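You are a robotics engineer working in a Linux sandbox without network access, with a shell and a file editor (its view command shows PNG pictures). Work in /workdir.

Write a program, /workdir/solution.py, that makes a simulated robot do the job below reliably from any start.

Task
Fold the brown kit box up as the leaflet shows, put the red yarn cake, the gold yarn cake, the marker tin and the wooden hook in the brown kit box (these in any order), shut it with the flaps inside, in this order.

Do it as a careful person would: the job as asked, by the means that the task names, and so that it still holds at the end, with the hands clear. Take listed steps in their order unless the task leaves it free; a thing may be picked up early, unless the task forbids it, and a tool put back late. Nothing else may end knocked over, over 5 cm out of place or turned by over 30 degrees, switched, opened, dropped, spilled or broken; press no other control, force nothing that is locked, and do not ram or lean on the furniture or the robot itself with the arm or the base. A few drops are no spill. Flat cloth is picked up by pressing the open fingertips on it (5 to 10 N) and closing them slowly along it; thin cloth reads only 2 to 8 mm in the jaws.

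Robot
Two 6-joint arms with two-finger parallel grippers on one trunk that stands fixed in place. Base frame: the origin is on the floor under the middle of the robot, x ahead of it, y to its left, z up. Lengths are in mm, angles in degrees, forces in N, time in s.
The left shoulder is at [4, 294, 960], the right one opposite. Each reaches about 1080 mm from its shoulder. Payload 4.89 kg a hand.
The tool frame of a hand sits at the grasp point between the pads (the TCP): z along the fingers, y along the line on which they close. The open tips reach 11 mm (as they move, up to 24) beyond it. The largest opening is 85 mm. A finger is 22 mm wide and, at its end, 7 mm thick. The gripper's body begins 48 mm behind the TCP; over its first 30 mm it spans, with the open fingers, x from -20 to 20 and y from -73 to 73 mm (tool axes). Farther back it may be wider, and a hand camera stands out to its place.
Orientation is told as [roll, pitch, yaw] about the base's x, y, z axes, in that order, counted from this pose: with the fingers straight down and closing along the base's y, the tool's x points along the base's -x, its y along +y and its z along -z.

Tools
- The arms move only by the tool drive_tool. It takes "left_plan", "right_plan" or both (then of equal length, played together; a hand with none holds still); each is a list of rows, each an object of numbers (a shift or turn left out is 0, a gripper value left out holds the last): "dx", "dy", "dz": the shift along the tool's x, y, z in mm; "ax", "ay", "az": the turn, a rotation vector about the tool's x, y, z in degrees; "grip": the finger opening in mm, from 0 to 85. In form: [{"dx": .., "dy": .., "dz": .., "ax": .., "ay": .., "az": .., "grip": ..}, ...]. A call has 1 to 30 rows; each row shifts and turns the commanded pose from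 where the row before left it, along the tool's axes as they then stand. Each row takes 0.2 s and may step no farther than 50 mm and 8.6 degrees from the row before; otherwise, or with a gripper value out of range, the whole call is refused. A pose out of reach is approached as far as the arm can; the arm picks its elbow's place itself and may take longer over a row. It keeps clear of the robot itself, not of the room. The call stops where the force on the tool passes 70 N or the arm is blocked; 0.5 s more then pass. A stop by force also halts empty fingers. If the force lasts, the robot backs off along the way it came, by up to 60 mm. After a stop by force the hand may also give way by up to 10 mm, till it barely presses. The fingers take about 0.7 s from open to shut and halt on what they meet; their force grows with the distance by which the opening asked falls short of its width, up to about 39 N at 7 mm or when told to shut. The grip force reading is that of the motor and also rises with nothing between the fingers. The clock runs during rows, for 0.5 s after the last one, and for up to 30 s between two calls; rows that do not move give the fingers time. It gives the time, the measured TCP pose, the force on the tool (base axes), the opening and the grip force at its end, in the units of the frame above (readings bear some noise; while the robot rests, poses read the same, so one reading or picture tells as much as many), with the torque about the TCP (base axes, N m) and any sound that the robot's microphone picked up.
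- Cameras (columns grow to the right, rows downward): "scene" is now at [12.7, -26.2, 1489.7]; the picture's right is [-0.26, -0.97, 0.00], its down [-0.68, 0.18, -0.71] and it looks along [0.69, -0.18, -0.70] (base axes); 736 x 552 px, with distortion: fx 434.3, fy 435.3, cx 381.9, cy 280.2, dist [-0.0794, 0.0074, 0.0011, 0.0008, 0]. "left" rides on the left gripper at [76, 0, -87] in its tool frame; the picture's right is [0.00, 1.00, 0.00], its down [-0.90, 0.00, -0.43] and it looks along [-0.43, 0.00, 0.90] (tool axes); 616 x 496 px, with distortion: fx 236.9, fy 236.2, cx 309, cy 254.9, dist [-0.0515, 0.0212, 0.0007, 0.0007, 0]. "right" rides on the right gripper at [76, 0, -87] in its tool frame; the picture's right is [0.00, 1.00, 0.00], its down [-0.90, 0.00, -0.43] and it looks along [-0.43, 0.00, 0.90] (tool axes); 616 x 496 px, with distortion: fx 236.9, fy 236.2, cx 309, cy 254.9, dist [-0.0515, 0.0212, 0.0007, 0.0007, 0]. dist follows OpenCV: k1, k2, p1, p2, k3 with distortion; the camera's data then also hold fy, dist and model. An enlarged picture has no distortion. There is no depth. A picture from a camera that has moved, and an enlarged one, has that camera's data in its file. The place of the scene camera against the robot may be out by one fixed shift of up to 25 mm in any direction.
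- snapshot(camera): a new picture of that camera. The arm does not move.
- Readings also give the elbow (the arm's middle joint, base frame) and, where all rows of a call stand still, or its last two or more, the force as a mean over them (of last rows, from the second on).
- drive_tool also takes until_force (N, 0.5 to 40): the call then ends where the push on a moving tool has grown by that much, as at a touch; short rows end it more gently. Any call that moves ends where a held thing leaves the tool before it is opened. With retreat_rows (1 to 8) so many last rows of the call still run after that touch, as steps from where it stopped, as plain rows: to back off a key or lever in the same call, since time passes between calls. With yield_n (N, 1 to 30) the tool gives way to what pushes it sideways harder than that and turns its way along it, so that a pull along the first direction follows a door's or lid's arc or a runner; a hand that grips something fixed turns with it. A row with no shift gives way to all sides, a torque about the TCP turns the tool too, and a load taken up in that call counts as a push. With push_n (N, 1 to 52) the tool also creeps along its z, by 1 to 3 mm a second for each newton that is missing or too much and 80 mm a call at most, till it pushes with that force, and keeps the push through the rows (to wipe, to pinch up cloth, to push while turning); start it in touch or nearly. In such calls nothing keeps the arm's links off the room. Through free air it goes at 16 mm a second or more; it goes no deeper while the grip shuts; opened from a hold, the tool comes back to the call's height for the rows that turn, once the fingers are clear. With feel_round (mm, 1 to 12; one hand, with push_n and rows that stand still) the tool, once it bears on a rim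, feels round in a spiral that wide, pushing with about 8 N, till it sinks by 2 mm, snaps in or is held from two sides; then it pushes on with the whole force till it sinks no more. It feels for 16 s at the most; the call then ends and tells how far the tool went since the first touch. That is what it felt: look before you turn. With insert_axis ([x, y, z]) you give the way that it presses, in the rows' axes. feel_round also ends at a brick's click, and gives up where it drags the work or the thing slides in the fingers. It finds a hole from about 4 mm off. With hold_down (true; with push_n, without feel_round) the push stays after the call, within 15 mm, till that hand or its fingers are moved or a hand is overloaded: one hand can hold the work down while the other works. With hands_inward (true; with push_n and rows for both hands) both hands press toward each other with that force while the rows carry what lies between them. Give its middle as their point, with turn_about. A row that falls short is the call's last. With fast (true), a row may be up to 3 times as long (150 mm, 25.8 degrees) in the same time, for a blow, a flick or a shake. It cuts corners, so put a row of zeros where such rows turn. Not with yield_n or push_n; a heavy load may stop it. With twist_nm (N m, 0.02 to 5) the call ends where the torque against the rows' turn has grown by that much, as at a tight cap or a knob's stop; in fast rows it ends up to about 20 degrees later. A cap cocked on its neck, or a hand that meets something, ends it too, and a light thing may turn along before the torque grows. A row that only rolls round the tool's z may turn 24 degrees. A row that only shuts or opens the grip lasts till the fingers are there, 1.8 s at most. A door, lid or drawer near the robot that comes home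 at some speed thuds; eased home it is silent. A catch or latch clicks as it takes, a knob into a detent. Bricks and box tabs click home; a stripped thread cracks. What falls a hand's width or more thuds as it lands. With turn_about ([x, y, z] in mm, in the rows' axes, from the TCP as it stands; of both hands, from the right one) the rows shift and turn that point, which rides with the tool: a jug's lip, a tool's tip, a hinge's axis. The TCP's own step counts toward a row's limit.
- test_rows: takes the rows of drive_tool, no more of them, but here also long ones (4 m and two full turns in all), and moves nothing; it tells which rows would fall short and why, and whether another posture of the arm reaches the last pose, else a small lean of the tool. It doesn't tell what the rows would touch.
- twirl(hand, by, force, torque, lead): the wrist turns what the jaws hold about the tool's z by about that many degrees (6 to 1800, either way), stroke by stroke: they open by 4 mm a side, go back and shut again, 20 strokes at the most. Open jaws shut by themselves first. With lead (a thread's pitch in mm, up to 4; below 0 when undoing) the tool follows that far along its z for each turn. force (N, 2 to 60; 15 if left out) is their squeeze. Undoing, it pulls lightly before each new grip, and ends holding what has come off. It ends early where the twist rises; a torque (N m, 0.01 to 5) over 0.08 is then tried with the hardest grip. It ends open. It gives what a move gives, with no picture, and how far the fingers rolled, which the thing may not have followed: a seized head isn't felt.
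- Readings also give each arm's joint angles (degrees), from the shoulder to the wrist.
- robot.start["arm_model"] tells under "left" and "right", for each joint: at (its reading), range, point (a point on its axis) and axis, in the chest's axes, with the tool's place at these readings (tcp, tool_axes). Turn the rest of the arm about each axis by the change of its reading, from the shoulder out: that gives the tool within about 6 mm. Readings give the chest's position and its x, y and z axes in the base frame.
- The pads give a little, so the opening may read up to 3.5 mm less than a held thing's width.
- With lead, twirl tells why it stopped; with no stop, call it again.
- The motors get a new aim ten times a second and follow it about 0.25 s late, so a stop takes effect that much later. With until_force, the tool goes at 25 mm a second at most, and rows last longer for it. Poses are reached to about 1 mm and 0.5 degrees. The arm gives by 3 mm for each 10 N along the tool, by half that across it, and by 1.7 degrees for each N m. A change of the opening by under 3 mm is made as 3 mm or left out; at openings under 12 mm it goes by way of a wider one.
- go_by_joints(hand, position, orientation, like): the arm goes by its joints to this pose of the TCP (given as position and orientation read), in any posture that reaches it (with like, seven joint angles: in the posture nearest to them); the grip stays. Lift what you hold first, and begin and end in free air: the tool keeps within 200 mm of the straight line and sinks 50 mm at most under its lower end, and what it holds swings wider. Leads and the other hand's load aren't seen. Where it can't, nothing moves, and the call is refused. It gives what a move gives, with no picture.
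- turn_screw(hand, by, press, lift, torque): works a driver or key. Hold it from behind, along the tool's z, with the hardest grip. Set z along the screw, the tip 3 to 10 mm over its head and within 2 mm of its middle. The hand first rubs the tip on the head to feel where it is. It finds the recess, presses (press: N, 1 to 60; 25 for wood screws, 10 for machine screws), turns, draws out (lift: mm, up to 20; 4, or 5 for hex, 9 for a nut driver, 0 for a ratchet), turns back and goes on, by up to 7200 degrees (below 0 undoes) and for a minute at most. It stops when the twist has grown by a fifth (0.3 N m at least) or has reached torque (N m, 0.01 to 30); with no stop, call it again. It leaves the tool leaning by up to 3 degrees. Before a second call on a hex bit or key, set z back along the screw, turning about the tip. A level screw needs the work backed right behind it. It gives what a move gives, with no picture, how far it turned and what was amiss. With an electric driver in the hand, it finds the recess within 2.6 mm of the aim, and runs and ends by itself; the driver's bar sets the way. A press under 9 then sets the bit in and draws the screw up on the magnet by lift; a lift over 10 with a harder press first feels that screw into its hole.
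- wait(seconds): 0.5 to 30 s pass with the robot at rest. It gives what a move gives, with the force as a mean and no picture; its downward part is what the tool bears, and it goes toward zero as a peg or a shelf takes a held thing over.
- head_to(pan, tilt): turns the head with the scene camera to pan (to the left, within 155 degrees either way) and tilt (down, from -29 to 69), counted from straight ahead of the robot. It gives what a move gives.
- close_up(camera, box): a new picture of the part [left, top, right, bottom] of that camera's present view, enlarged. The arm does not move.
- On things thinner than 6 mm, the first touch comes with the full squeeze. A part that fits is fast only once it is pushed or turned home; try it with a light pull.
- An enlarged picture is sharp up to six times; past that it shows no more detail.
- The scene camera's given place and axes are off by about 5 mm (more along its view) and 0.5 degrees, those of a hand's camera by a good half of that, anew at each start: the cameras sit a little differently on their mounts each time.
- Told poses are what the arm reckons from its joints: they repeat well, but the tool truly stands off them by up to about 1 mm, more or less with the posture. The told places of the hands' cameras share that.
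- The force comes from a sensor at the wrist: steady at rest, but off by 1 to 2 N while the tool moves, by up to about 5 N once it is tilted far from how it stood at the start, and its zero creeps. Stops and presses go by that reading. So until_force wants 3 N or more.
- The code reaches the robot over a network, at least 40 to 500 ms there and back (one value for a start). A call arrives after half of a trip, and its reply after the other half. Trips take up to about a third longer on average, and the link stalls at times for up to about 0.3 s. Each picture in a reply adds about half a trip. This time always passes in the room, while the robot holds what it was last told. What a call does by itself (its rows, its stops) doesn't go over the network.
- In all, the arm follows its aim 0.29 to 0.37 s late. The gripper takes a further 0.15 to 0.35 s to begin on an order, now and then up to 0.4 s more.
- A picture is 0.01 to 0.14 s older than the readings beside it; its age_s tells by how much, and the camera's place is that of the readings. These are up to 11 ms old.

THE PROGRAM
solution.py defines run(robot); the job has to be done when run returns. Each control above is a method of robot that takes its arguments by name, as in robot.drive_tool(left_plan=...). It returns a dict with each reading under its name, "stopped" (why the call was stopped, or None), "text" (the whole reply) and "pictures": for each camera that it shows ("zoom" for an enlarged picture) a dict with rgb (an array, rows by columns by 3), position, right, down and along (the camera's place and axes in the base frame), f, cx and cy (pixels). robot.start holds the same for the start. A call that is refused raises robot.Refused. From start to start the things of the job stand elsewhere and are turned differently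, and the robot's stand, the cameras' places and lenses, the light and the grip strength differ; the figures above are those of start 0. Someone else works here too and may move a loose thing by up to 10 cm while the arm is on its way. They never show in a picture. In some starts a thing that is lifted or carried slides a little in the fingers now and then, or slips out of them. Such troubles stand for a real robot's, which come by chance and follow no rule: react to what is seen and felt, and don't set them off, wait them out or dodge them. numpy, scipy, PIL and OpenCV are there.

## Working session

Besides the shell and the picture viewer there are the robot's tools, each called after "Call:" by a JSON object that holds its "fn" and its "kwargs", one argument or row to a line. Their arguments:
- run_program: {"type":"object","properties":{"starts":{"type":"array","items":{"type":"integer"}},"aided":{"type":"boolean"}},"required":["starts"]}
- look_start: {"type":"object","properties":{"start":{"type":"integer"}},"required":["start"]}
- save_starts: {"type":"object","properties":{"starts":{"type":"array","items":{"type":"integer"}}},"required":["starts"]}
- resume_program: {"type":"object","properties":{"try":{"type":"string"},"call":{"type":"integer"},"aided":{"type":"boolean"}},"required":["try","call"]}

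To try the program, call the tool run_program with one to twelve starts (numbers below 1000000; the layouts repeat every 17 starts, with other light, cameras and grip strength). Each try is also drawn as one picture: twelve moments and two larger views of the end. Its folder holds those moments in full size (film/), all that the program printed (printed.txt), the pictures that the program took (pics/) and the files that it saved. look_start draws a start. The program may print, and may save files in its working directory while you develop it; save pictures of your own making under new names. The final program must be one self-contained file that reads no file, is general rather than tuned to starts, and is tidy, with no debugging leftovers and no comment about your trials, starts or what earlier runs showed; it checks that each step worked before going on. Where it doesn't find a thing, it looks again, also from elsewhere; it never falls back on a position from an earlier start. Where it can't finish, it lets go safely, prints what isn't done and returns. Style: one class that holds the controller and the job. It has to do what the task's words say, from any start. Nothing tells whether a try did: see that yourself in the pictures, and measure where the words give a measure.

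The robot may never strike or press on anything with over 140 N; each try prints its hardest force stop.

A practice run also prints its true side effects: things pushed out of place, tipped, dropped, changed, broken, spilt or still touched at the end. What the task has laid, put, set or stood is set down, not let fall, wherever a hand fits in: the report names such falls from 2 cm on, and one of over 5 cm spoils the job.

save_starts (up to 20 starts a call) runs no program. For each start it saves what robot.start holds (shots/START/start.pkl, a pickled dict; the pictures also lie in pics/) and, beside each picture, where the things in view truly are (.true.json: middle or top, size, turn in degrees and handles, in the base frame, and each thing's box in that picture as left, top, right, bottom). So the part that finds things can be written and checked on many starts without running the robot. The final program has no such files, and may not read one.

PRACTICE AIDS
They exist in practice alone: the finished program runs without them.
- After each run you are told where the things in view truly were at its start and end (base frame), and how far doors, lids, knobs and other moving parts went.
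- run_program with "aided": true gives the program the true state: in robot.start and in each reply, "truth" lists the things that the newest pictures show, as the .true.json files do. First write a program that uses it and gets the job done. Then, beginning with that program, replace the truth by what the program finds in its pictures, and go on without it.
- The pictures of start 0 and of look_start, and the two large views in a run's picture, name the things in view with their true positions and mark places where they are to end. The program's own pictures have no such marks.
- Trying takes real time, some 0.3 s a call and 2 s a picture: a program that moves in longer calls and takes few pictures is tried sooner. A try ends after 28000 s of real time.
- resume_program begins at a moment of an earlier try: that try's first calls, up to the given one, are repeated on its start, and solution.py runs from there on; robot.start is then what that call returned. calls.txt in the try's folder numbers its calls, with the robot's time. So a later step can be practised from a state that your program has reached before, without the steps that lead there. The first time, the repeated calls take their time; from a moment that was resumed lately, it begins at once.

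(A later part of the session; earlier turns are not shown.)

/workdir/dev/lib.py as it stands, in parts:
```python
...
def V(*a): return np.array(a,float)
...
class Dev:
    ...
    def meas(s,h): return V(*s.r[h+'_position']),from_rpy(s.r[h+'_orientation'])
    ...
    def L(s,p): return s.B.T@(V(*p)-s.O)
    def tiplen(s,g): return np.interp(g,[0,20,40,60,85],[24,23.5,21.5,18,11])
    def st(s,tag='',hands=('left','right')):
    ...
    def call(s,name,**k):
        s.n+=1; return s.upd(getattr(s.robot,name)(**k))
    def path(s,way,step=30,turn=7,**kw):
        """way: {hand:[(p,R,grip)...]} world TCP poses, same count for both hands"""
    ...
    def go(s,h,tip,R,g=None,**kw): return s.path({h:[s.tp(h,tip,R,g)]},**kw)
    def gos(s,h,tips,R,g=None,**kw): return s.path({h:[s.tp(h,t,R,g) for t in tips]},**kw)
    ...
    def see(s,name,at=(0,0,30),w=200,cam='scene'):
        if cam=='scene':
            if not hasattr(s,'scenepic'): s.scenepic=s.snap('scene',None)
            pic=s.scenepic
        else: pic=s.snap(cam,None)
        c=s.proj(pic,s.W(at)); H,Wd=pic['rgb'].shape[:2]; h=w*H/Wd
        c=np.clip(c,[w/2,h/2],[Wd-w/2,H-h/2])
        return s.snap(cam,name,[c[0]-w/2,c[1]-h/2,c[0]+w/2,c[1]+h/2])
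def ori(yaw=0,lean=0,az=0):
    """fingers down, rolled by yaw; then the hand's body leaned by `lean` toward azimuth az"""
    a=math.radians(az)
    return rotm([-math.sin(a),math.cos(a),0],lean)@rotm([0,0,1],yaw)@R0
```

View /workdir/pics/blank.png

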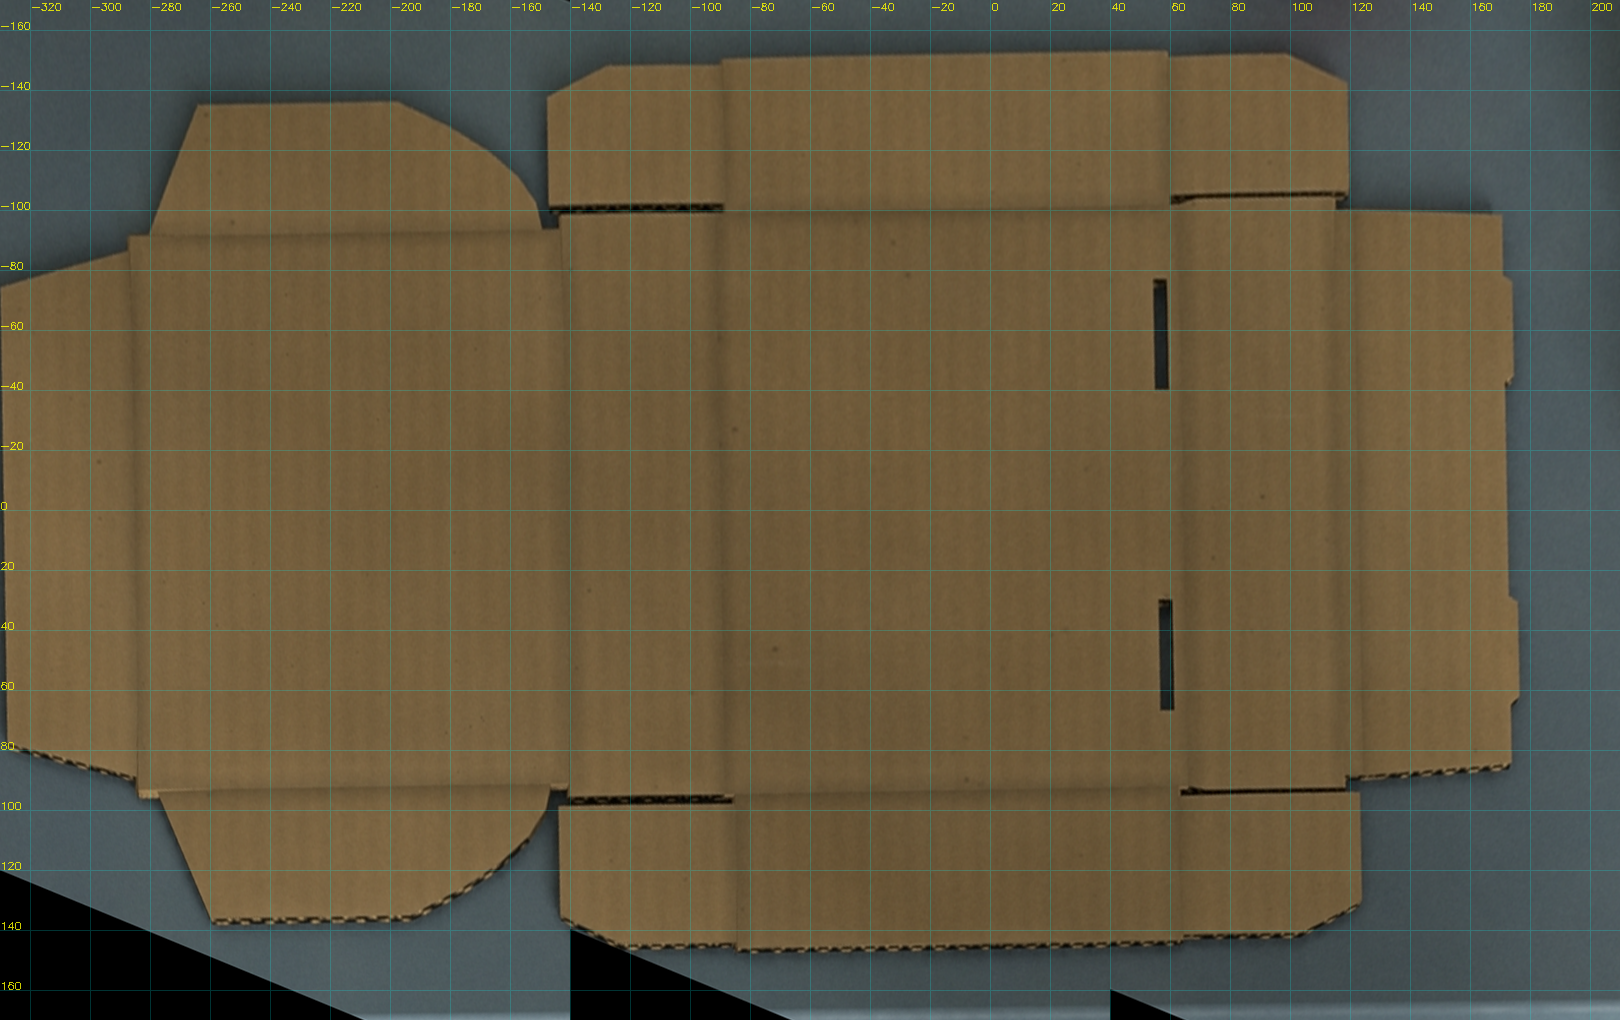

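View /workdir/pics/grip.png

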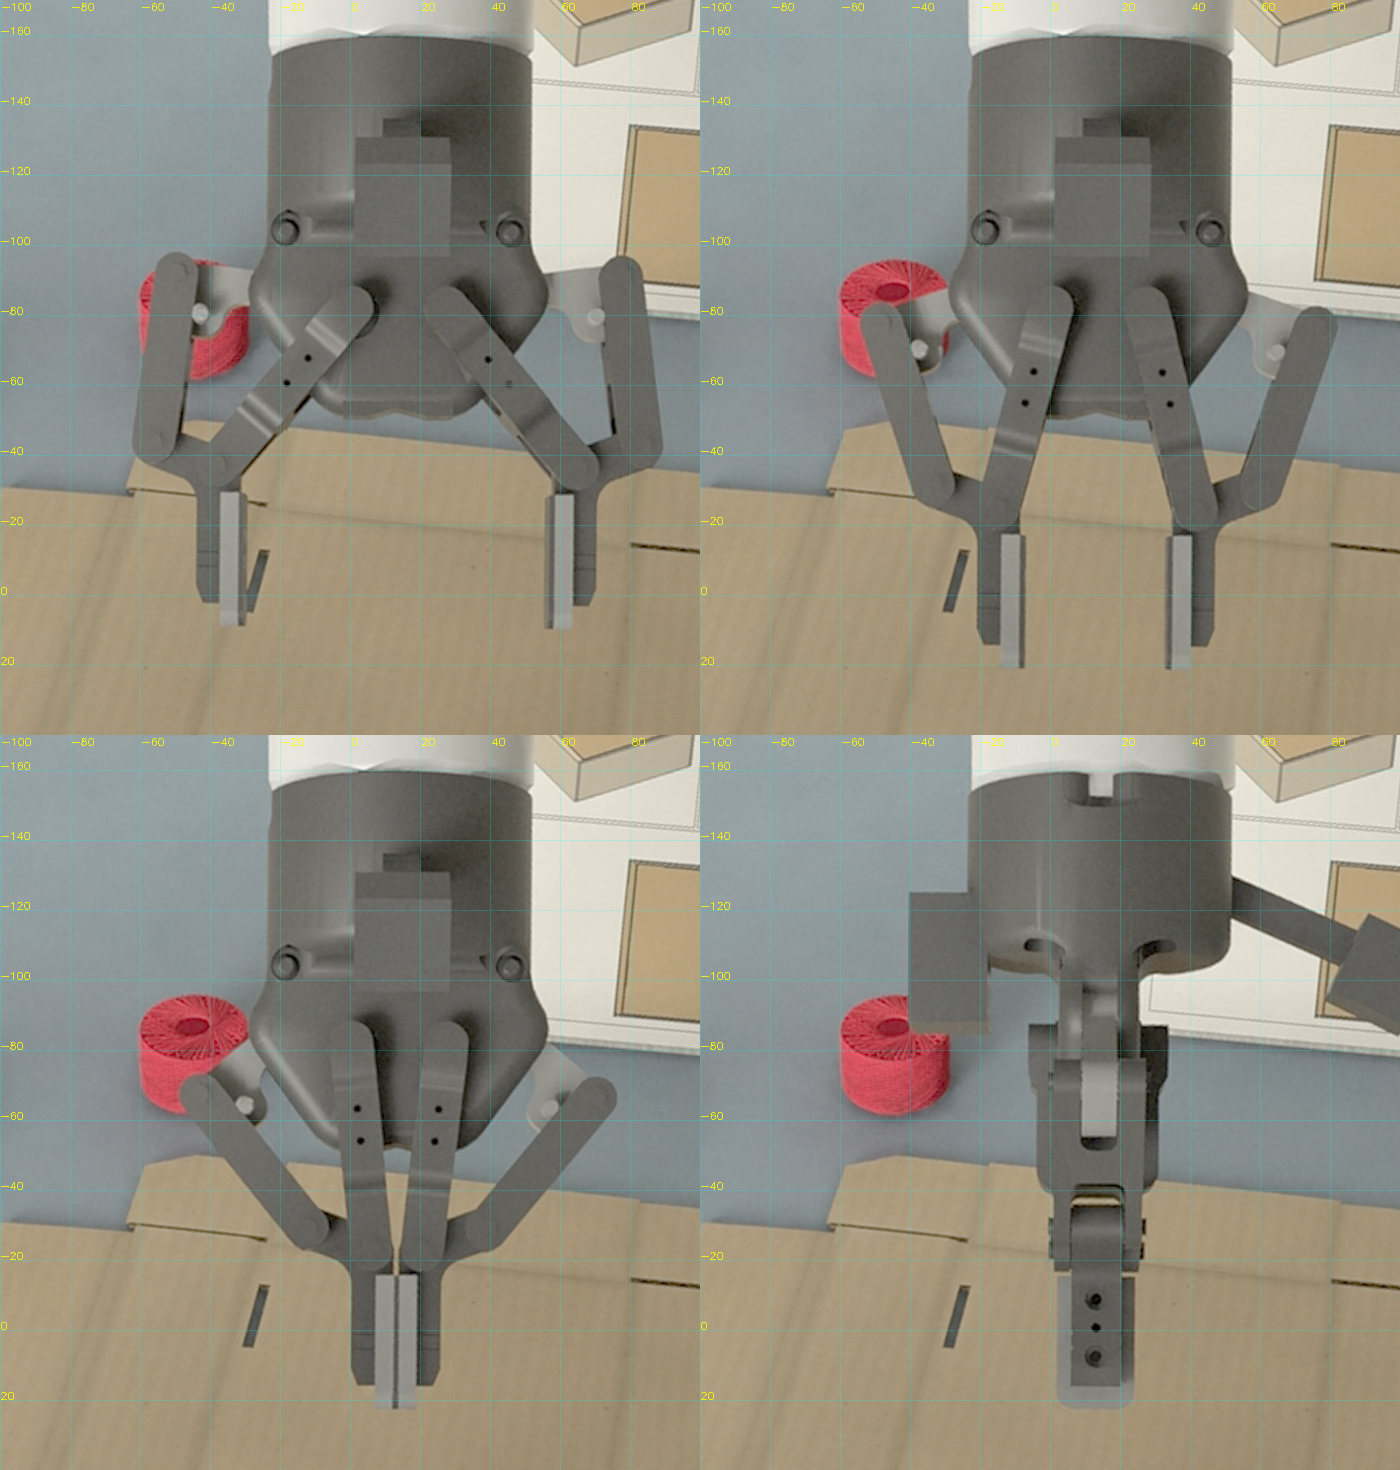

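```bash
cd /workdir; cat >> dev/lib.py <<'E'
def still(d,h,n=2,**kw): return d.path({h:[(*d.cmd[h],None)]*n},**kw)
def tipof(d,h):
    p,R=d.meas(h); return d.L(p+R[:,2]*d.tiplen(d.r[h+'_grip_width']))
def hold(d,h,at,R,n=15):
    d.go(h,(at[0],at[1],90),R,0); d.go(h,(at[0],at[1],12),R); d.go(h,(at[0],at[1],-3),R,until_force=3)
    still(d,h,5,push_n=n,hold_down=True); d.st('hold',[h])
E
cat > dev/e3.py <<'E'
def run(robot):
    d=Dev(robot)
    RL=ori(0,30,90); RR=ori(0,0,-90)
    hold(d,'left',(0,40),RL)
    H=['right']
    d.go('right',(-170,-30,80),RR,0); d.go('right',(-170,-30,8),RR); d.go('right',(-170,-30,-5),RR,until_force=3); d.st('touch')
    z=tipof(d,'right')[2]
    d.go('right',(-166,-30,z+1),RR); d.st('z',H)
    d.go('right',(-150,-30,z+1),RR,until_force=4,step=3); d.st('edge')
    u=tipof(d,'right')[0]
    for dz,du in [(0,1),(2,1),(4,1.2),(7,1.6),(10,2.2),(15,4)]:
        d.go('right',(u+du,-30,z+1+dz),RR); d.st('lift',H)
    d.see('a',(-100,0,30),150)
    def at(phi,r=35):
        a=math.radians(phi)
        if phi<=90: return (-96.5-52*math.cos(a)-11-1.5*math.sin(a),-30,max(z+1,1.5+52*math.sin(a)-17))
        return (-96.5-r*math.cos(a)-11-1.5*math.sin(a),-30,1.5+r*math.sin(a)-1.5*math.cos(a))
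    for phi in (30,45,60,75,90):
        d.go('right',at(phi),RR); d.st(f'phi{phi}',H)
    for phi in (75,60,45,30):
        d.go('right',at(phi),RR); d.st(f'back{phi}',H)
    for top in (110,130,150):
        d.gos('right',[at(p) for p in range(50,top+1,10)],RR); d.st(f'top{top}',H)
        d.gos('right',[at(p) for p in range(top,39,-10)],RR); d.st(f'rel',H)
        d.call('wait',seconds=5); d.st('wait',H)
    d.see('b',(-100,0,30),150)
E
./mk e3.py
cat > pr <<'E'
#!/bin/bash
cd /workdir; d=$(ls -d runs/* | sort -V | tail -1); echo $d; sed 's/stopped in row/row/; s/the force on the tool changed by as much as was asked.*/touch/' $d/printed.txt | cut -c1-${1:-230}
E
chmod +x pr
```

```text
(no output)
```

Call:
{"fn": "run_program", "kwargs": {
  "starts": [6],
  "aided": true
}}

```text
start 6: the program ran to its end; ended at 70 s after 36 calls; force stops 0; side effects: kit box is still touched; picture: runs/005_start6/film.png
truly, at the start (base frame, mm): brown kit box middle [768.0, -53.0, 741.0], turned -4.0 degrees; yarn cake middle [612.0, -308.0, 756.0], turned -72.0 degrees; brown kit box inside top [768.0, -51.0, 743.0], turned -4.0 degrees; yarn cake middle [903.0, -375.0, 756.0], turned 109.0 degrees; marker tin middle [777.0, -304.0, 749.0], turned -22.0 degrees; wooden hook middle [745.0, -465.0, 748.0], turned 100.0 degrees; brown kit box left back ear middle [653.0, 56.0, 741.0], turned to 0.0 degrees (shut 90.0, open 0.0); brown kit box left side middle [646.0, -45.0, 741.0], turned to 0.0 degrees (shut 90.0, open 0.0); brown kit box left lid wing middle [669.0, 156.0, 741.0], turned to 0.0 degrees (shut 90.0, open 0.0); brown kit box back wall middle [774.0, 49.0, 741.0], turned to -0.0 degrees (shut 90.0, open 0.0); brown kit box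 left front ear middle [639.0, -147.0, 741.0], turned to -0.0 degrees (shut 90.0, open 0.0); brown kit box lid middle [780.0, 146.0, 741.0], turned to 0.0 degrees (shut 90.0, open 0.0); brown kit box inner wall middle [758.0, -212.0, 741.0], turned to -0.0 degrees (shut 90.0, open 0.0); brown kit box lid flap middle [786.0, 238.0, 741.0], turned to 0.0 degrees (shut 90.0, open 0.0); brown kit box front wall middle [761.0, -155.0, 741.0], turned to -0.0 degrees (shut 90.0, open 0.0); crown band middle [686.0, -745.0, 774.0], turned -90.0 degrees
truly, at the end (base frame, mm): brown kit box middle [770.0, -57.0, 741.0], turned -3.0 degrees; yarn cake middle [612.0, -308.0, 756.0], turned -72.0 degrees; brown kit box inside top [770.0, -56.0, 743.0], turned -3.0 degrees; yarn cake middle [903.0, -375.0, 756.0], turned 109.0 degrees; marker tin middle [777.0, -304.0, 749.0], turned -22.0 degrees; wooden hook middle [745.0, -465.0, 748.0], turned 100.0 degrees; brown kit box left side middle [648.0, -50.0, 742.0], turned to 1.1 degrees (shut 90.0, open 0.0); brown kit box back wall middle [776.0, 45.0, 741.0], turned to 0.1 degrees (shut 90.0, open 0.0); brown kit box left front ear middle [642.0, -153.0, 742.0], turned to -0.0 degrees (shut 90.0, open 0.0); brown kit box right back ear middle [897.0, 37.0, 742.0], turned to 0.1 degrees (shut 90.0, open 0.0); brown kit box left back ear middle [654.0, 51.0, 742.0], turned to 0.0 degrees (shut 90.0, open 0.0); brown kit box right side middle [892.0, -65.0, 742.0], turned to 0.1 degrees (shut 90.0, open 0.0); brown kit box lid middle [781.0, 141.0, 742.0], turned to -0.1 degrees (shut 90.0, open 0.0); brown kit box front wall middle [764.0, -160.0, 742.0], turned to -0.0 degrees (shut 90.0, open 0.0); brown kit box wall top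 middle [762.0, -188.0, 742.0], turned to -0.0 degrees (shut 90.0, open 0.0); brown kit box right lid wing middle [893.0, 138.0, 742.0], turned to 0.0 degrees (shut 90.0, open 0.0)
truly, parts that move: brown kit box left back ear turns from 90 (shut) to 0 (open) degrees: 0 at the start, 0 to 0 on the way, 0 at the end; brown kit box left side turns from 90 (shut) to 0 (open) degrees: 0 at the start, 0 to 3.1 on the way, 1.1 at the end; brown kit box left lid wing turns from 90 (shut) to 0 (open) degrees: 0 at the start, 0 to 0 on the way, 0 at the end; brown kit box back wall turns from 90 (shut) to 0 (open) degrees: -0 at the start, -0 to 0.1 on the way, 0.1 at the end; brown kit box left front ear turns from 90 (shut) to 0 (open) degrees: -0 at the start, -0 to -0 on the way, -0 at the end; brown kit box lid turns from 90 (shut) to 0 (open) degrees: 0 at the start, -0.1 to 0 on the way, -0.1 at the end; brown kit box inner wall turns from 90 (shut) to 0 (open) degrees: -0 at the start, -0 to -0 on the way, -0 at the end; brown kit box lid flap turns from 90 (shut) to 0 (open) degrees: 0 at the start, 0 to 0 on the way, 0 at the end
] edge t=18 L tip[ 1.6 36.6  3.7] F[ 1.6  3.3 14.3] g0 R tip[-156.9  -30.2    0.5] F[-0.4 -0.1 -0.3] g0 box[ 2.3 -3.9  0. ] -3  STOP stopped in row 6 (right hand): the force on the tool changed by as much as was asked; the commanded pose now lies on the row's line, as far along as the tool got
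[10] lift t=19 R tip[-156.2  -30.     1. ] F[-2.1 -0.   0. ] g0 box[ 2.3 -3.9  0. ] -3 
[11] lift t=20 R tip[-156.3  -30.4    2.5] F[-2.2  0.   0.1] g0 box[ 2.3 -3.9  0. ] -3 LS=2
[12] lift t=21 R tip[-156.2  -30.8    4.6] F[-2.1 -0.3 -1.2] g0 box[ 2.3 -3.9  0. ] -3 LS=3
[13] lift t=22 R tip[-155.1  -31.1    8.1] F[-0.1 -0.3 -0.5] g0 box[ 2.3 -3.9  0. ] -3 LS=1
[14] lift t=23 R tip[-154.7  -30.4   10.8] F[ 0.  -0.3 -0.1] g0 box[ 2.3 -3.9  0. ] -3 LS=1
[15] lift t=24 R tip[-153.1  -30.7   16. ] F[-0.   0.1  0.1] g0 box[ 2.3 -3.9  0. ] -3 LS=1
[18] phi30 t=26 R tip[-153.5  -30.3   11.1] F[-0.1 -0.   0.1] g0 box[ 2.3 -3.9  0. ] -3 LS=1
[19] phi45 t=27 R tip[-145.5  -30.5   22. ] F[-0.1  0.1 -0.1] g0 box[ 2.3 -3.9  0. ] -3 LS=1
[20] phi60 t=28 R tip[-135.1  -31.    29.8] F[-0.3 -0.1 -0.1] g0 box[ 2.3 -3.9  0. ] -3 LS=1
[21] phi75 t=30 R tip[-123.   -30.6   35.2] F[ 0.1 -0.3 -0.2] g0 box[ 2.3 -3.9  0. ] -3 LS=1
[22] phi90 t=31 R tip[-109.2  -30.3   36.5] F[-0.3 -0.3  0. ] g0 box[ 2.3 -3.9  0. ] -3 LS=1
[23] back75 t=32 R tip[-122.8  -30.5   35.3] F[0.2 0.  0.2] g0 box[ 2.3 -3.9  0. ] -3 LS=1
[24] back60 t=33 R tip[-134.9  -30.4   30. ] F[ 0.2  0.1 -0.1] g0 box[ 2.3 -3.9  0. ] -3 LS=1
[25] back45 t=34 R tip[-145.4  -30.8   21.6] F[-0.3  0.1  0.2] g0 box[ 2.3 -4.8  0. ] -3 LS=1
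[26] back30 t=35 R tip[-153.3  -30.3   11. ] F[ 0.  -0.2 -0.1] g0 box[ 2.3 -4.8  0. ] -3 LS=1
[27] top110 t=37 R tip[-97.3 -30.8  34.9] F[-0.1 -0.   0. ] g0 box[ 2.3 -4.8  0. ] -3 LS=1
[28] rel t=40 R tip[-148.9  -30.6   18.4] F[ 0.1 -0.4  0.2] g0 box[ 2.3 -4.8  0. ] -3 LS=1
[29] wait t=46 R tip[-148.9  -30.7   18.4] F[-0.2 -0.1  0.2] g0 box[ 2.3 -4.8  0. ] -3 LS=1
[30] top130 t=48 R tip[-86.5 -30.5  29.9] F[-0.4 -0.2  0. ] g0 box[ 2.3 -4.8  0. ] -3 LS=1
[31] rel t=51 R tip[-148.1  -30.3   18.6] F[-0.5 -0.1  0.3] g0 box[ 2.3 -4.8  0. ] -3 LS=1
[32] wait t=57 R tip[-148.1  -30.3   18.6] F[-0.3 -0.   0.3] g0 box[ 2.3 -4.8  0. ] -3 LS=1
[33] top150 t=60 R tip[-77.8 -31.2  20.6] F[-0.2  0.2  0. ] g0 box[ 2.3 -4.8  0. ] -3 LS=1
[34] rel t=64 R tip[-148.   -30.    18.5] F[-0.   0.3  0.3] g0 box[ 2.3 -4.8  0. ] -3 LS=1
[35] wait t=69 R tip[-148.   -30.    18.5] F[0.1 0.  0.4] g0 box[ 2.3 -4.8  0. ] -3 LS=1
```

```bash
cd /workdir; ./pr
```

```text
runs/005_start6
[4] hold t=8 L tip[ 1.2 37.6  3.6] F[-1.2  5.5 14.7] g0 box[ 1.2 -2.9  0. ] -4 
[7] touch t=14 L tip[ 1.1 37.   3.6] F[-0.5  4.  14.6] g0 R tip[-170.3  -29.3   -0.2] F[ 0.3 -0.2  0.7] g0 box[ 1.3 -3.9  0. ] -4  STOP row 1 (right hand): touch
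[8] z t=16 R tip[-166.   -30.2    0.4] F[ 0.  -0.2 -0.1] g0 box[ 1.3 -3.9  0. ] -4 
[9] edge t=18 L tip[ 1.6 36.6  3.7] F[ 1.6  3.3 14.3] g0 R tip[-156.9  -30.2    0.5] F[-0.4 -0.1 -0.3] g0 box[ 2.3 -3.9  0. ] -3  STOP row 6 (right hand): touch
[10] lift t=19 R tip[-156.2  -30.     1. ] F[-2.1 -0.   0. ] g0 box[ 2.3 -3.9  0. ] -3 
[11] lift t=20 R tip[-156.3  -30.4    2.5] F[-2.2  0.   0.1] g0 box[ 2.3 -3.9  0. ] -3 LS=2
[12] lift t=21 R tip[-156.2  -30.8    4.6] F[-2.1 -0.3 -1.2] g0 box[ 2.3 -3.9  0. ] -3 LS=3
[13] lift t=22 R tip[-155.1  -31.1    8.1] F[-0.1 -0.3 -0.5] g0 box[ 2.3 -3.9  0. ] -3 LS=1
[14] lift t=23 R tip[-154.7  -30.4   10.8] F[ 0.  -0.3 -0.1] g0 box[ 2.3 -3.9  0. ] -3 LS=1
[15] lift t=24 R tip[-153.1  -30.7   16. ] F[-0.   0.1  0.1] g0 box[ 2.3 -3.9  0. ] -3 LS=1
[18] phi30 t=26 R tip[-153.5  -30.3   11.1] F[-0.1 -0.   0.1] g0 box[ 2.3 -3.9  0. ] -3 LS=1
[19] phi45 t=27 R tip[-145.5  -30.5   22. ] F[-0.1  0.1 -0.1] g0 box[ 2.3 -3.9  0. ] -3 LS=1
[20] phi60 t=28 R tip[-135.1  -31.    29.8] F[-0.3 -0.1 -0.1] g0 box[ 2.3 -3.9  0. ] -3 LS=1
[21] phi75 t=30 R tip[-123.   -30.6   35.2] F[ 0.1 -0.3 -0.2] g0 box[ 2.3 -3.9  0. ] -3 LS=1
[22] phi90 t=31 R tip[-109.2  -30.3   36.5] F[-0.3 -0.3  0. ] g0 box[ 2.3 -3.9  0. ] -3 LS=1
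[23] back75 t=32 R tip[-122.8  -30.5   35.3] F[0.2 0.  0.2] g0 box[ 2.3 -3.9  0. ] -3 LS=1
[24] back60 t=33 R tip[-134.9  -30.4   30. ] F[ 0.2  0.1 -0.1] g0 box[ 2.3 -3.9  0. ] -3 LS=1
[25] back45 t=34 R tip[-145.4  -30.8   21.6] F[-0.3  0.1  0.2] g0 box[ 2.3 -4.8  0. ] -3 LS=1
[26] back30 t=35 R tip[-153.3  -30.3   11. ] F[ 0.  -0.2 -0.1] g0 box[ 2.3 -4.8  0. ] -3 LS=1
[27] top110 t=37 R tip[-97.3 -30.8  34.9] F[-0.1 -0.   0. ] g0 box[ 2.3 -4.8  0. ] -3 LS=1
[28] rel t=40 R tip[-148.9  -30.6   18.4] F[ 0.1 -0.4  0.2] g0 box[ 2.3 -4.8  0. ] -3 LS=1
[29] wait t=46 R tip[-148.9  -30.7   18.4] F[-0.2 -0.1  0.2] g0 box[ 2.3 -4.8  0. ] -3 LS=1
[30] top130 t=48 R tip[-86.5 -30.5  29.9] F[-0.4 -0.2  0. ] g0 box[ 2.3 -4.8  0. ] -3 LS=1
[31] rel t=51 R tip[-148.1  -30.3   18.6] F[-0.5 -0.1  0.3] g0 box[ 2.3 -4.8  0. ] -3 LS=1
[32] wait t=57 R tip[-148.1  -30.3   18.6] F[-0.3 -0.   0.3] g0 box[ 2.3 -4.8  0. ] -3 LS=1
[33] top150 t=60 R tip[-77.8 -31.2  20.6] F[-0.2  0.2  0. ] g0 box[ 2.3 -4.8  0. ] -3 LS=1
[34] rel t=64 R tip[-148.   -30.    18.5] F[-0.   0.3  0.3] g0 box[ 2.3 -4.8  0. ] -3 LS=1
[35] wait t=69 R tip[-148.   -30.    18.5] F[0.1 0.  0.4] g0 box[ 2.3 -4.8  0. ] -3 LS=1
```

```bash
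cd /workdir; cat >> dev/lib.py <<'E'
_log=open('log.txt','w',buffering=1)
import builtins
def print(*a): builtins.print(*a,file=_log)
def hold(d,h,at,R,n=25):
    d.go(h,(at[0],at[1],90),R,0); d.go(h,(at[0],at[1],12),R); d.go(h,(at[0],at[1],-3),R,until_force=3)
    still(d,h,5,push_n=n,hold_down=True,insert_axis=[float(x) for x in R.T@V(0,0,-1)]); d.st('hold',[h])
E
cat > pr <<'E'
#!/bin/bash
cd /workdir; d=$(ls -d runs/* | sort -V | tail -1); echo $d; sed 's/stopped in row/row/; s/the force on the tool changed by as much as was asked.*/touch/; s/  */ /g; s/\[ /[/g' $d/log.txt | cut -c1-${1:-230}
E
sed -i 's/for dz,du in .*/for dz,du in [(0,3),(2,4),(4,4.2),(7,4.6),(10,5.2),(15,6)]:/' dev/e3.py; ./mk e3.py
```

```text
(no output)
```

Call:
{"fn": "run_program", "kwargs": {
  "starts": [6],
  "aided": true
}}

```text
start 6: the program ran to its end; ended at 70 s after 36 calls; force stops 0; side effects: kit box is still touched; picture: runs/006_start6/film.png
truly, at the start (base frame, mm): brown kit box middle [768.0, -53.0, 741.0], turned -4.0 degrees; yarn cake middle [612.0, -308.0, 756.0], turned -72.0 degrees; brown kit box inside top [768.0, -51.0, 743.0], turned -4.0 degrees; yarn cake middle [903.0, -375.0, 756.0], turned 109.0 degrees; marker tin middle [777.0, -304.0, 749.0], turned -22.0 degrees; wooden hook middle [745.0, -465.0, 748.0], turned 100.0 degrees; brown kit box left back ear middle [653.0, 56.0, 741.0], turned to 0.0 degrees (shut 90.0, open 0.0); brown kit box left side middle [646.0, -45.0, 741.0], turned to 0.0 degrees (shut 90.0, open 0.0); brown kit box left lid wing middle [669.0, 156.0, 741.0], turned to 0.0 degrees (shut 90.0, open 0.0); brown kit box back wall middle [774.0, 49.0, 741.0], turned to -0.0 degrees (shut 90.0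, open 0.0); brown kit box left front ear middle [639.0, -147.0, 741.0], turned to -0.0 degrees (shut 90.0, open 0.0); brown kit box lid middle [780.0, 146.0, 741.0], turned to 0.0 degrees (shut 90.0, open 0.0); brown kit box inner wall middle [758.0, -212.0, 741.0], turned to -0.0 degrees (shut 90.0, open 0.0); brown kit box lid flap middle [786.0, 238.0, 741.0], turned to 0.0 degrees (shut 90.0, open 0.0); brown kit box front wall middle [761.0, -155.0, 741.0], turned to -0.0 degrees (shut 90.0, open 0.0); crown band middle [686.0, -745.0, 774.0], turned -90.0 degrees
truly, at the end (base frame, mm): brown kit box middle [770.0, -53.0, 741.0], turned -3.0 degrees; yarn cake middle [612.0, -308.0, 756.0], turned -72.0 degrees; brown kit box inside top [770.0, -52.0, 743.0], turned -3.0 degrees; yarn cake middle [903.0, -375.0, 756.0], turned 109.0 degrees; marker tin middle [777.0, -304.0, 749.0], turned -22.0 degrees; wooden hook middle [745.0, -465.0, 748.0], turned 100.0 degrees; brown kit box back wall middle [776.0, 49.0, 741.0], turned to 0.2 degrees (shut 90.0, open 0.0); brown kit box left side middle [648.0, -46.0, 742.0], turned to 0.5 degrees (shut 90.0, open 0.0); brown kit box left front ear middle [643.0, -149.0, 742.0], turned to -0.0 degrees (shut 90.0, open 0.0); brown kit box right back ear middle [898.0, 41.0, 742.0], turned to 0.1 degrees (shut 90.0, open 0.0); brown kit box left back ear middle [654.0, 55.0, 742.0], turned to 0.1 degrees (shut 90.0, open 0.0); brown kit box right side middle [892.0, -60.0, 742.0], turned to 0.1 degrees (shut 90.0, open 0.0); brown kit box lid middle [782.0, 146.0, 742.0], turned to -0.1 degrees (shut 90.0, open 0.0); brown kit box front wall middle [764.0, -155.0, 742.0], turned to -0.0 degrees (shut 90.0, open 0.0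); brown kit box wall top middle [763.0, -184.0, 742.0], turned to -0.0 degrees (shut 90.0, open 0.0); brown kit box right lid wing middle [893.0, 143.0, 742.0], turned to -0.0 degrees (shut 90.0, open 0.0)
truly, parts that move: brown kit box left back ear turns from 90 (shut) to 0 (open) degrees: 0 at the start, 0 to 0.1 on the way, 0.1 at the end; brown kit box left side turns from 90 (shut) to 0 (open) degrees: 0 at the start, 0 to 6.2 on the way, 0.5 at the end; brown kit box left lid wing turns from 90 (shut) to 0 (open) degrees: 0 at the start, 0 to 0 on the way, 0 at the end; brown kit box back wall turns from 90 (shut) to 0 (open) degrees: -0 at the start, -0 to 0.2 on the way, 0.2 at the end; brown kit box left front ear turns from 90 (shut) to 0 (open) degrees: -0 at the start, -0 to -0 on the way, -0 at the end; brown kit box lid turns from 90 (shut) to 0 (open) degrees: 0 at the start, -0.1 to 0 on the way, -0.1 at the end; brown kit box inner wall turns from 90 (shut) to 0 (open) degrees: -0 at the start, -0 to -0 on the way, -0 at the end; brown kit box lid flap turns from 90 (shut) to 0 (open) degrees: 0 at the start, 0 to 0 on the way, 0 at the end
```

```bash
cd /workdir; ./pr
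```

```text
runs/006_start6
[4] hold t=8 L tip[0.2 40.4 3.4] F[-8.5 0.2 24.9] g0 box[0. 0. 0.] -4 
[7] touch t=14 L tip[0.4 40.4 3.4] F[-7.6 -0. 24.8] g0 R tip[-170.4 -30.2 -0.1] F[0.2 -0.3 0.4] g0 box[0. 0. 0.] -4 STOP row 1 (right hand): touch
[8] z t=16 R tip[-166.4 -30.2 0.4] F[-0.1 0.2 -0.1] g0 box[0. 0. 0.] -4 
[9] edge t=18 L tip[1.7 40.6 3.3] F[-3.4 -0.3 23.7] g0 R tip[-157.4 -29.6 0. ] F[-0.4 -0. -0.1] g0 box[2. 0.1 0. ] -3 STOP row 6 (right hand): touch
[10] lift t=19 R tip[-156.4 -30.3 1.1] F[-4.6 0.8 0.2] g0 box[2. 0.1 0. ] -3 
[11] lift t=20 R tip[-155.7 -30.4 2.9] F[-5.8 0.9 -0.9] g0 box[2. 0.1 0. ] -3 LS=2
[12] lift t=21 R tip[-155.6 -30.3 3.9] F[-6. -1. -0.8] g0 box[2. 0.1 0. ] -3 LS=3
[13] lift t=22 R tip[-155.2 -30.4 7.3] F[-4.9 -0.5 -0.9] g0 box[2. 0.1 0. ] -3 LS=6
[14] lift t=23 R tip[-152.2 -29.9 11.5] F[-0.2 -0.4 0.1] g0 box[2. 0.1 0. ] -3 
[15] lift t=24 R tip[-151.7 -29.9 16.5] F[0. 0. -0.2] g0 box[2. 0.1 0. ] -3 
[18] phi30 t=26 R tip[-153.7 -30. 11.3] F[-0.1 -0. 0. ] g0 box[2. 0.1 0. ] -3 
[19] phi45 t=27 R tip[-146. -30.2 22.3] F[-0.4 0.1 0.2] g0 box[2. 0.1 0. ] -3 
[20] phi60 t=28 R tip[-135.5 -30. 30.3] F[-0.3 -0.2 0.1] g0 box[2. 0.1 0. ] -3 
[21] phi75 t=30 R tip[-122.9 -30.2 35.1] F[0.4 0. -0.1] g0 box[2. 0.1 0. ] -3 
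[22] phi90 t=31 R tip[-110. -30.5 37.7] F[-0.4 -0.4 0. ] g0 box[2. 0.1 0. ] -3 
[23] back75 t=32 R tip[-122.3 -30. 35.7] F[0.1 0. 0.2] g0 box[2. 0.1 0. ] -3 
[24] back60 t=33 R tip[-135.2 -30.1 30.6] F[0.2 0.1 0. ] g0 box[2. 0.1 0. ] -3 
[25] back45 t=34 R tip[-145.7 -29.7 22.6] F[-0.4 0.2 0. ] g0 box[2. 0.1 0. ] -3 
[26] back30 t=35 R tip[-153.5 -30.5 11.5] F[-0.1 -0.4 0.2] g0 box[2. 0.1 0. ] -3 
[27] top110 t=37 R tip[-97.2 -30.2 35.9] F[0.1 0.1 -0.2] g0 box[2. 0.1 0. ] -3 
[28] rel t=40 R tip[-148.4 -29.9 18.7] F[-0.1 -0.1 0.2] g0 box[2. 0.1 0. ] -3 
[29] wait t=46 R tip[-148.4 -30. 18.6] F[-0.1 -0.4 0.3] g0 box[2. 0.1 0. ] -3 
[30] top130 t=49 R tip[-86.3 -29.9 30.8] F[-0.1 0.3 0. ] g0 box[2. 0.1 0. ] -3 
[31] rel t=51 R tip[-148.3 -30.2 18.7] F[-0.2 0.3 0.5] g0 box[2. 0.1 0. ] -3 
[32] wait t=57 R tip[-149. -30.1 18.7] F[-0.3 0.4 0.5] g0 box[2. 0.1 0. ] -3 
[33] top150 t=60 R tip[-78.8 -30.2 21.4] F[0.1 -0.4 0. ] g0 box[2.1 -0.9 0. ] -3 
[34] rel t=64 R tip[-148.5 -30. 18.5] F[0.2 0.1 0. ] g0 box[2.1 -0.9 0. ] -3 
[35] wait t=69 R tip[-148.5 -30. 18.5] F[0.2 -0.2 0.1] g0 box[2.1 -0.9 0. ] -3 
```

```bash
cd /workdir; cat > dev/e3.py <<'E'
def run(robot):
    d=Dev(robot)
    RL=ori(0,30,90)
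    hold(d,'left',(20,50),RL)
    H=['right']
    RR=ori(90,4,180)
    y=RR[:,1]*np.sign(RR[0,1])
    def P(u,z): return V(u,-30,z)+y*42.5
    d.go('right',P(-160,80),RR,85); d.go('right',P(-160,8),RR); d.go('right',P(-160,-5),RR,until_force=3); d.st('touch')
    z=(tipof(d,'right')-y*42.5)[2]
    d.go('right',P(-155,z+.7),RR); d.st('z',H)
    d.go('right',P(-140,z+.7),RR,until_force=4,step=3); d.st('edge')
    u=(tipof(d,'right')-y*42.5)[0]; print(u,z)
    def arc(phi,ov=3):
        a=math.radians(phi)
        return P(u+ov+52*(1-math.cos(a))-1.5*math.sin(a),z+.7+52*math.sin(a))
    for phi in (0,3,6,10,15,20,25,30):
        d.go('right',arc(phi),RR); d.st(f'arc{phi}',H)
    d.see('a',(-100,0,30),150)
    def at(phi,r=35):
        a=math.radians(phi)
        if phi<=90: return P(u+52*(1-math.cos(a))-1.5*math.sin(a),max(z+1,1.5+52*math.sin(a)-12))
        return P(u+52-r*math.cos(a)-1.5*math.sin(a),1.5+r*math.sin(a)-1.5*math.cos(a))
    for phi in (45,60,75,90):
        d.go('right',at(phi),RR); d.st(f'phi{phi}',H)
    for phi in (75,60,45,30):
        d.go('right',at(phi),RR); d.st(f'back{phi}',H)
    for top in (110,130,150):
        d.gos('right',[at(p) for p in range(50,top+1,10)],RR); d.st(f'top{top}',H)
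        d.gos('right',[at(p) for p in range(top,39,-10)],RR); d.st(f'rel',H)
        d.call('wait',seconds=5); d.st('wait',H)
    d.see('b',(-100,0,30),150)
E
./mk e3.py
```

```text
(no output)
```

Call:
{"fn": "run_program", "kwargs": {
  "starts": [6],
  "aided": true
}}

```text
start 6: the program ran to its end; ended at 72 s after 37 calls; force stops 0; side effects: kit box is still touched; picture: runs/007_start6/film.png
truly, at the start (base frame, mm): brown kit box middle [768.0, -53.0, 741.0], turned -4.0 degrees; yarn cake middle [612.0, -308.0, 756.0], turned -72.0 degrees; brown kit box inside top [768.0, -51.0, 743.0], turned -4.0 degrees; yarn cake middle [903.0, -375.0, 756.0], turned 109.0 degrees; marker tin middle [777.0, -304.0, 749.0], turned -22.0 degrees; wooden hook middle [745.0, -465.0, 748.0], turned 100.0 degrees; brown kit box left back ear middle [653.0, 56.0, 741.0], turned to 0.0 degrees (shut 90.0, open 0.0); brown kit box left side middle [646.0, -45.0, 741.0], turned to 0.0 degrees (shut 90.0, open 0.0); brown kit box left lid wing middle [669.0, 156.0, 741.0], turned to 0.0 degrees (shut 90.0, open 0.0); brown kit box back wall middle [774.0, 49.0, 741.0], turned to -0.0 degrees (shut 90.0, open 0.0); brown kit box left front ear middle [639.0, -147.0, 741.0], turned to -0.0 degrees (shut 90.0, open 0.0); brown kit box lid middle [780.0, 146.0, 741.0], turned to 0.0 degrees (shut 90.0, open 0.0); brown kit box inner wall middle [758.0, -212.0, 741.0], turned to -0.0 degrees (shut 90.0, open 0.0); brown kit box lid flap middle [786.0, 238.0, 741.0], turned to 0.0 degrees (shut 90.0, open 0.0); brown kit box front wall middle [761.0, -155.0, 741.0], turned to -0.0 degrees (shut 90.0, open 0.0); crown band middle [686.0, -745.0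, 774.0], turned -90.0 degrees
truly, at the end (base frame, mm): brown kit box middle [769.0, -53.0, 741.0], turned -4.0 degrees; yarn cake middle [612.0, -308.0, 756.0], turned -72.0 degrees; brown kit box inside top [769.0, -52.0, 743.0], turned -4.0 degrees; yarn cake middle [903.0, -375.0, 756.0], turned 109.0 degrees; marker tin middle [777.0, -304.0, 749.0], turned -22.0 degrees; wooden hook middle [745.0, -465.0, 748.0], turned 100.0 degrees; brown kit box back wall middle [776.0, 49.0, 741.0], turned to 0.1 degrees (shut 90.0, open 0.0); brown kit box left side middle [647.0, -46.0, 742.0], turned to 0.1 degrees (shut 90.0, open 0.0); brown kit box left front ear middle [641.0, -148.0, 742.0], turned to -0.0 degrees (shut 90.0, open 0.0); brown kit box right back ear middle [897.0, 41.0, 742.0], turned to 0.1 degrees (shut 90.0, open 0.0); brown kit box right side middle [891.0, -61.0, 742.0], turned to 0.1 degrees (shut 90.0, open 0.0); brown kit box front wall middle [763.0, -155.0, 742.0], turned to -0.0 degrees (shut 90.0, open 0.0); brown kit box left back ear middle [654.0, 56.0, 742.0], turned to 0.1 degrees (shut 90.0, open 0.0); brown kit box lid middle [782.0, 146.0, 742.0], turned to -0.1 degrees (shut 90.0, open 0.0); brown kit box wall top middle [761.0, -184.0, 742.0], turned to -0.0 degrees (shut 90.0, open 0.0); brown kit box inner wall middle [759.0, -213.0, 742.0], turned to -0.0 degrees (shut 90.0, open 0.0)
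truly, parts that move: brown kit box left back ear turns from 90 (shut) to 0 (open) degrees: 0 at the start, 0 to 0.1 on the way, 0.1 at the end; brown kit box left side turns from 90 (shut) to 0 (open) degrees: 0 at the start, 0 to 0.1 on the way, 0.1 at the end; brown kit box left lid wing turns from 90 (shut) to 0 (open) degrees: 0 at the start, 0 to 0 on the way, -0 at the end; brown kit box back wall turns from 90 (shut) to 0 (open) degrees: -0 at the start, -0 to 0.1 on the way, 0.1 at the end; brown kit box left front ear turns from 90 (shut) to 0 (open) degrees: -0 at the start, -0 to -0 on the way, -0 at the end; brown kit box lid turns from 90 (shut) to 0 (open) degrees: 0 at the start, -0.1 to 0 on the way, -0.1 at the end; brown kit box inner wall turns from 90 (shut) to 0 (open) degrees: -0 at the start, -0 to -0 on the way, -0 at the end; brown kit box lid flap turns from 90 (shut) to 0 (open) degrees: 0 at the start, 0 to 0 on the way, 0 at the end
```

```bash
cd /workdir; ./pr
```

```text
runs/007_start6
[4] hold t=8 L tip[20.6 50.2 3.3] F[-8.5 0.9 24.6] g0 box[0. 0. 0.] -4 
[7] touch t=16 L tip[20.9 50.1 3.3] F[-7.1 0.2 24.1] g0 R tip[-117.2 -30.1 3. ] F[-0.7 0.5 2.5] g85 box[0. 0. 0.] -4 STOP row 1 (right hand): touch
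[8] z t=17 R tip[-113.4 -30.1 3.5] F[-0. 0.2 0. ] g85 box[0. 0. 0.] -4 
[9] edge t=18 L tip[21.1 50.4 3.2] F[-5.8 0.3 23.4] g0 R tip[-103.7 -30. 4.1] F[0.2 -0.9 2.9] g86 box[1. 0.1 0. ] -4 STOP row 5 (right hand): touch
-146.09418852684962 0.06216202615862754
[10] arc0 t=20 R tip[-101.3 -29.6 5. ] F[-0.9 0.5 4.8] g86 box[1. 0.1 0. ] -4 
[11] arc3 t=21 R tip[-100.6 -29.9 6. ] F[0.4 0.5 1.4] g85 box[1. 0.1 0. ] -4 
[12] arc6 t=22 R tip[-100.9 -30. 8.3] F[-0.1 0.1 -0.1] g85 box[1. 0.1 0. ] -4 
[13] arc10 t=24 R tip[-100.9 -30.2 11.6] F[-0.1 -0.2 0. ] g85 box[1. 0.1 0. ] -4 
[14] arc15 t=25 R tip[-100. -29.2 16.3] F[-0.2 -0. -0.2] g85 box[1. 0.1 0. ] -4 
[15] arc20 t=26 R tip[-99.1 -29.8 20.2] F[-0.9 -0.2 0.1] g85 box[1. 0.1 0. ] -4 
[16] arc25 t=27 R tip[-97.5 -30. 24.7] F[-0.8 0.2 -0.2] g85 box[1. 0.1 0. ] -4 
[17] arc30 t=28 R tip[-95.6 -29.4 28.9] F[-0.8 -0.1 0.2] g85 box[1. 0.1 0. ] -4 
[20] phi45 t=30 R tip[-90.8 -29.4 28.5] F[-0.6 -0.3 0. ] g85 box[1.1 -0.9 0. ] -4 
[21] phi60 t=31 R tip[-80. -29.8 36.2] F[-0.7 0.3 0. ] g85 box[1.1 -0.9 0. ] -4 
[22] phi75 t=32 R tip[-67.6 -29.8 41.3] F[-0.8 -0.1 0.1] g85 box[1.1 -0.9 0. ] -4 
[23] phi90 t=34 R tip[-54.2 -29.4 44.1] F[-0.3 0.2 0.2] g85 box[1.1 -0.9 0. ] -4 
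[24] back75 t=35 R tip[-67.7 -29. 41.4] F[-0.1 0.2 0.2] g85 box[1.1 -0.9 0. ] -4 
[25] back60 t=36 R tip[-79.8 -29.4 36.8] F[0.1 0.2 0.3] g85 box[1.1 -0.9 0. ] -4 
[26] back45 t=37 R tip[-90.4 -29.4 28.3] F[-0.1 0.1 0. ] g85 box[1.1 -0.9 0. ] -4 
[27] back30 t=38 R tip[-98.2 -30.2 17.6] F[-0.2 0.7 0.1] g85 box[1.1 -0.9 0. ] -4 
[28] top110 t=40 R tip[-42.5 -29.8 36.8] F[-0.3 0.3 0.2] g85 box[1.1 -0.9 0. ] -4 
[29] rel t=43 R tip[-93.1 -29.7 25.4] F[-0.5 -0.4 0. ] g85 box[1.1 -0.9 0. ] -4 
[30] wait t=48 R tip[-93.6 -29.8 25. ] F[-0.5 -0.2 0.2] g85 box[1.1 -0.9 0. ] -4 
[31] top130 t=51 R tip[-32.1 -29.2 31.3] F[-0.7 0.4 0. ] g85 box[1.1 -0.9 0. ] -4 
[32] rel t=54 R tip[-93.6 -29.3 25.4] F[-0.2 0.2 0.5] g85 box[1.1 -0.9 0. ] -4 
[33] wait t=60 R tip[-93.2 -29.4 24.9] F[-0.3 0.2 0.7] g85 box[1.1 -0.9 0. ] -4 
[34] top150 t=63 R tip[-22.6 -29. 22.1] F[-0.6 -0.1 0.2] g85 box[1.1 -0.9 0. ] -4 
[35] rel t=66 R tip[-93.5 -30. 24.8] F[-0. 0.4 0.1] g85 box[1.1 -0.9 0. ] -4 
[36] wait t=72 R tip[-93.7 -29.9 24.8] F[-0.1 0.2 0.2] g85 box[1.1 -0.9 0. ] -4 
```

```bash
cd /workdir; cat > dev/e3.py <<'E'
def run(robot):
    d=Dev(robot)
    RL=ori(0,35,90)
    hold(d,'left',(20,60),RL)
    H=['right']
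    RR=ori(90,7,0)
    y=RR[:,1]*np.sign(RR[0,1])
    def P(u,z): return V(u,-40,z)-y*6.5
    d.go('right',P(-158,80),RR,0); d.go('right',P(-158,8),RR); d.go('right',P(-158,-5),RR,until_force=3); d.st('touch')
    z=(tipof(d,'right')+y*6.5)[2]
    d.go('right',P(-155,z+.5),RR); d.st('z',H)
    d.go('right',P(-140,z+.5),RR,until_force=4,step=3); d.st('edge')
    u=(tipof(d,'right')+y*6.5)[0]; print(u,z)
    def arc(phi,ov=3):
        a=math.radians(phi)
        return P(u+ov+52*(1-math.cos(a))-1.5*math.sin(a),z+.5+52*math.sin(a))
    for phi in (0,3,6,10,15,20,25,30,40,50):
        d.go('right',arc(phi),RR); d.st(f'arc{phi}',H)
    d.see('a',(-100,0,30),150)
    def at(phi,r=50):
        a=math.radians(phi)
        if phi<=90: return P(u+52*(1-math.cos(a))-1.5*math.sin(a),max(z+1,1.5+52*math.sin(a)-4))
        return P(u+52-r*math.cos(a)-1.5*math.sin(a),1.5+r*math.sin(a)-1.5*math.cos(a))
    for phi in (60,75,90):
        d.go('right',at(phi),RR); d.st(f'phi{phi}',H)
    for phi in (75,60,45,30):
        d.go('right',at(phi),RR); d.st(f'back{phi}',H)
    for top in (110,130,150):
        d.gos('right',[at(p,45) for p in range(50,top+1,10)],RR); d.st(f'top{top}',H)
        d.gos('right',[at(p,45) for p in range(top,39,-10)],RR); d.st(f'rel',H)
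        d.call('wait',seconds=5); d.st('wait',H)
    d.see('b',(-100,0,30),150)
E
./mk e3.py
```

```text
(no output)
```

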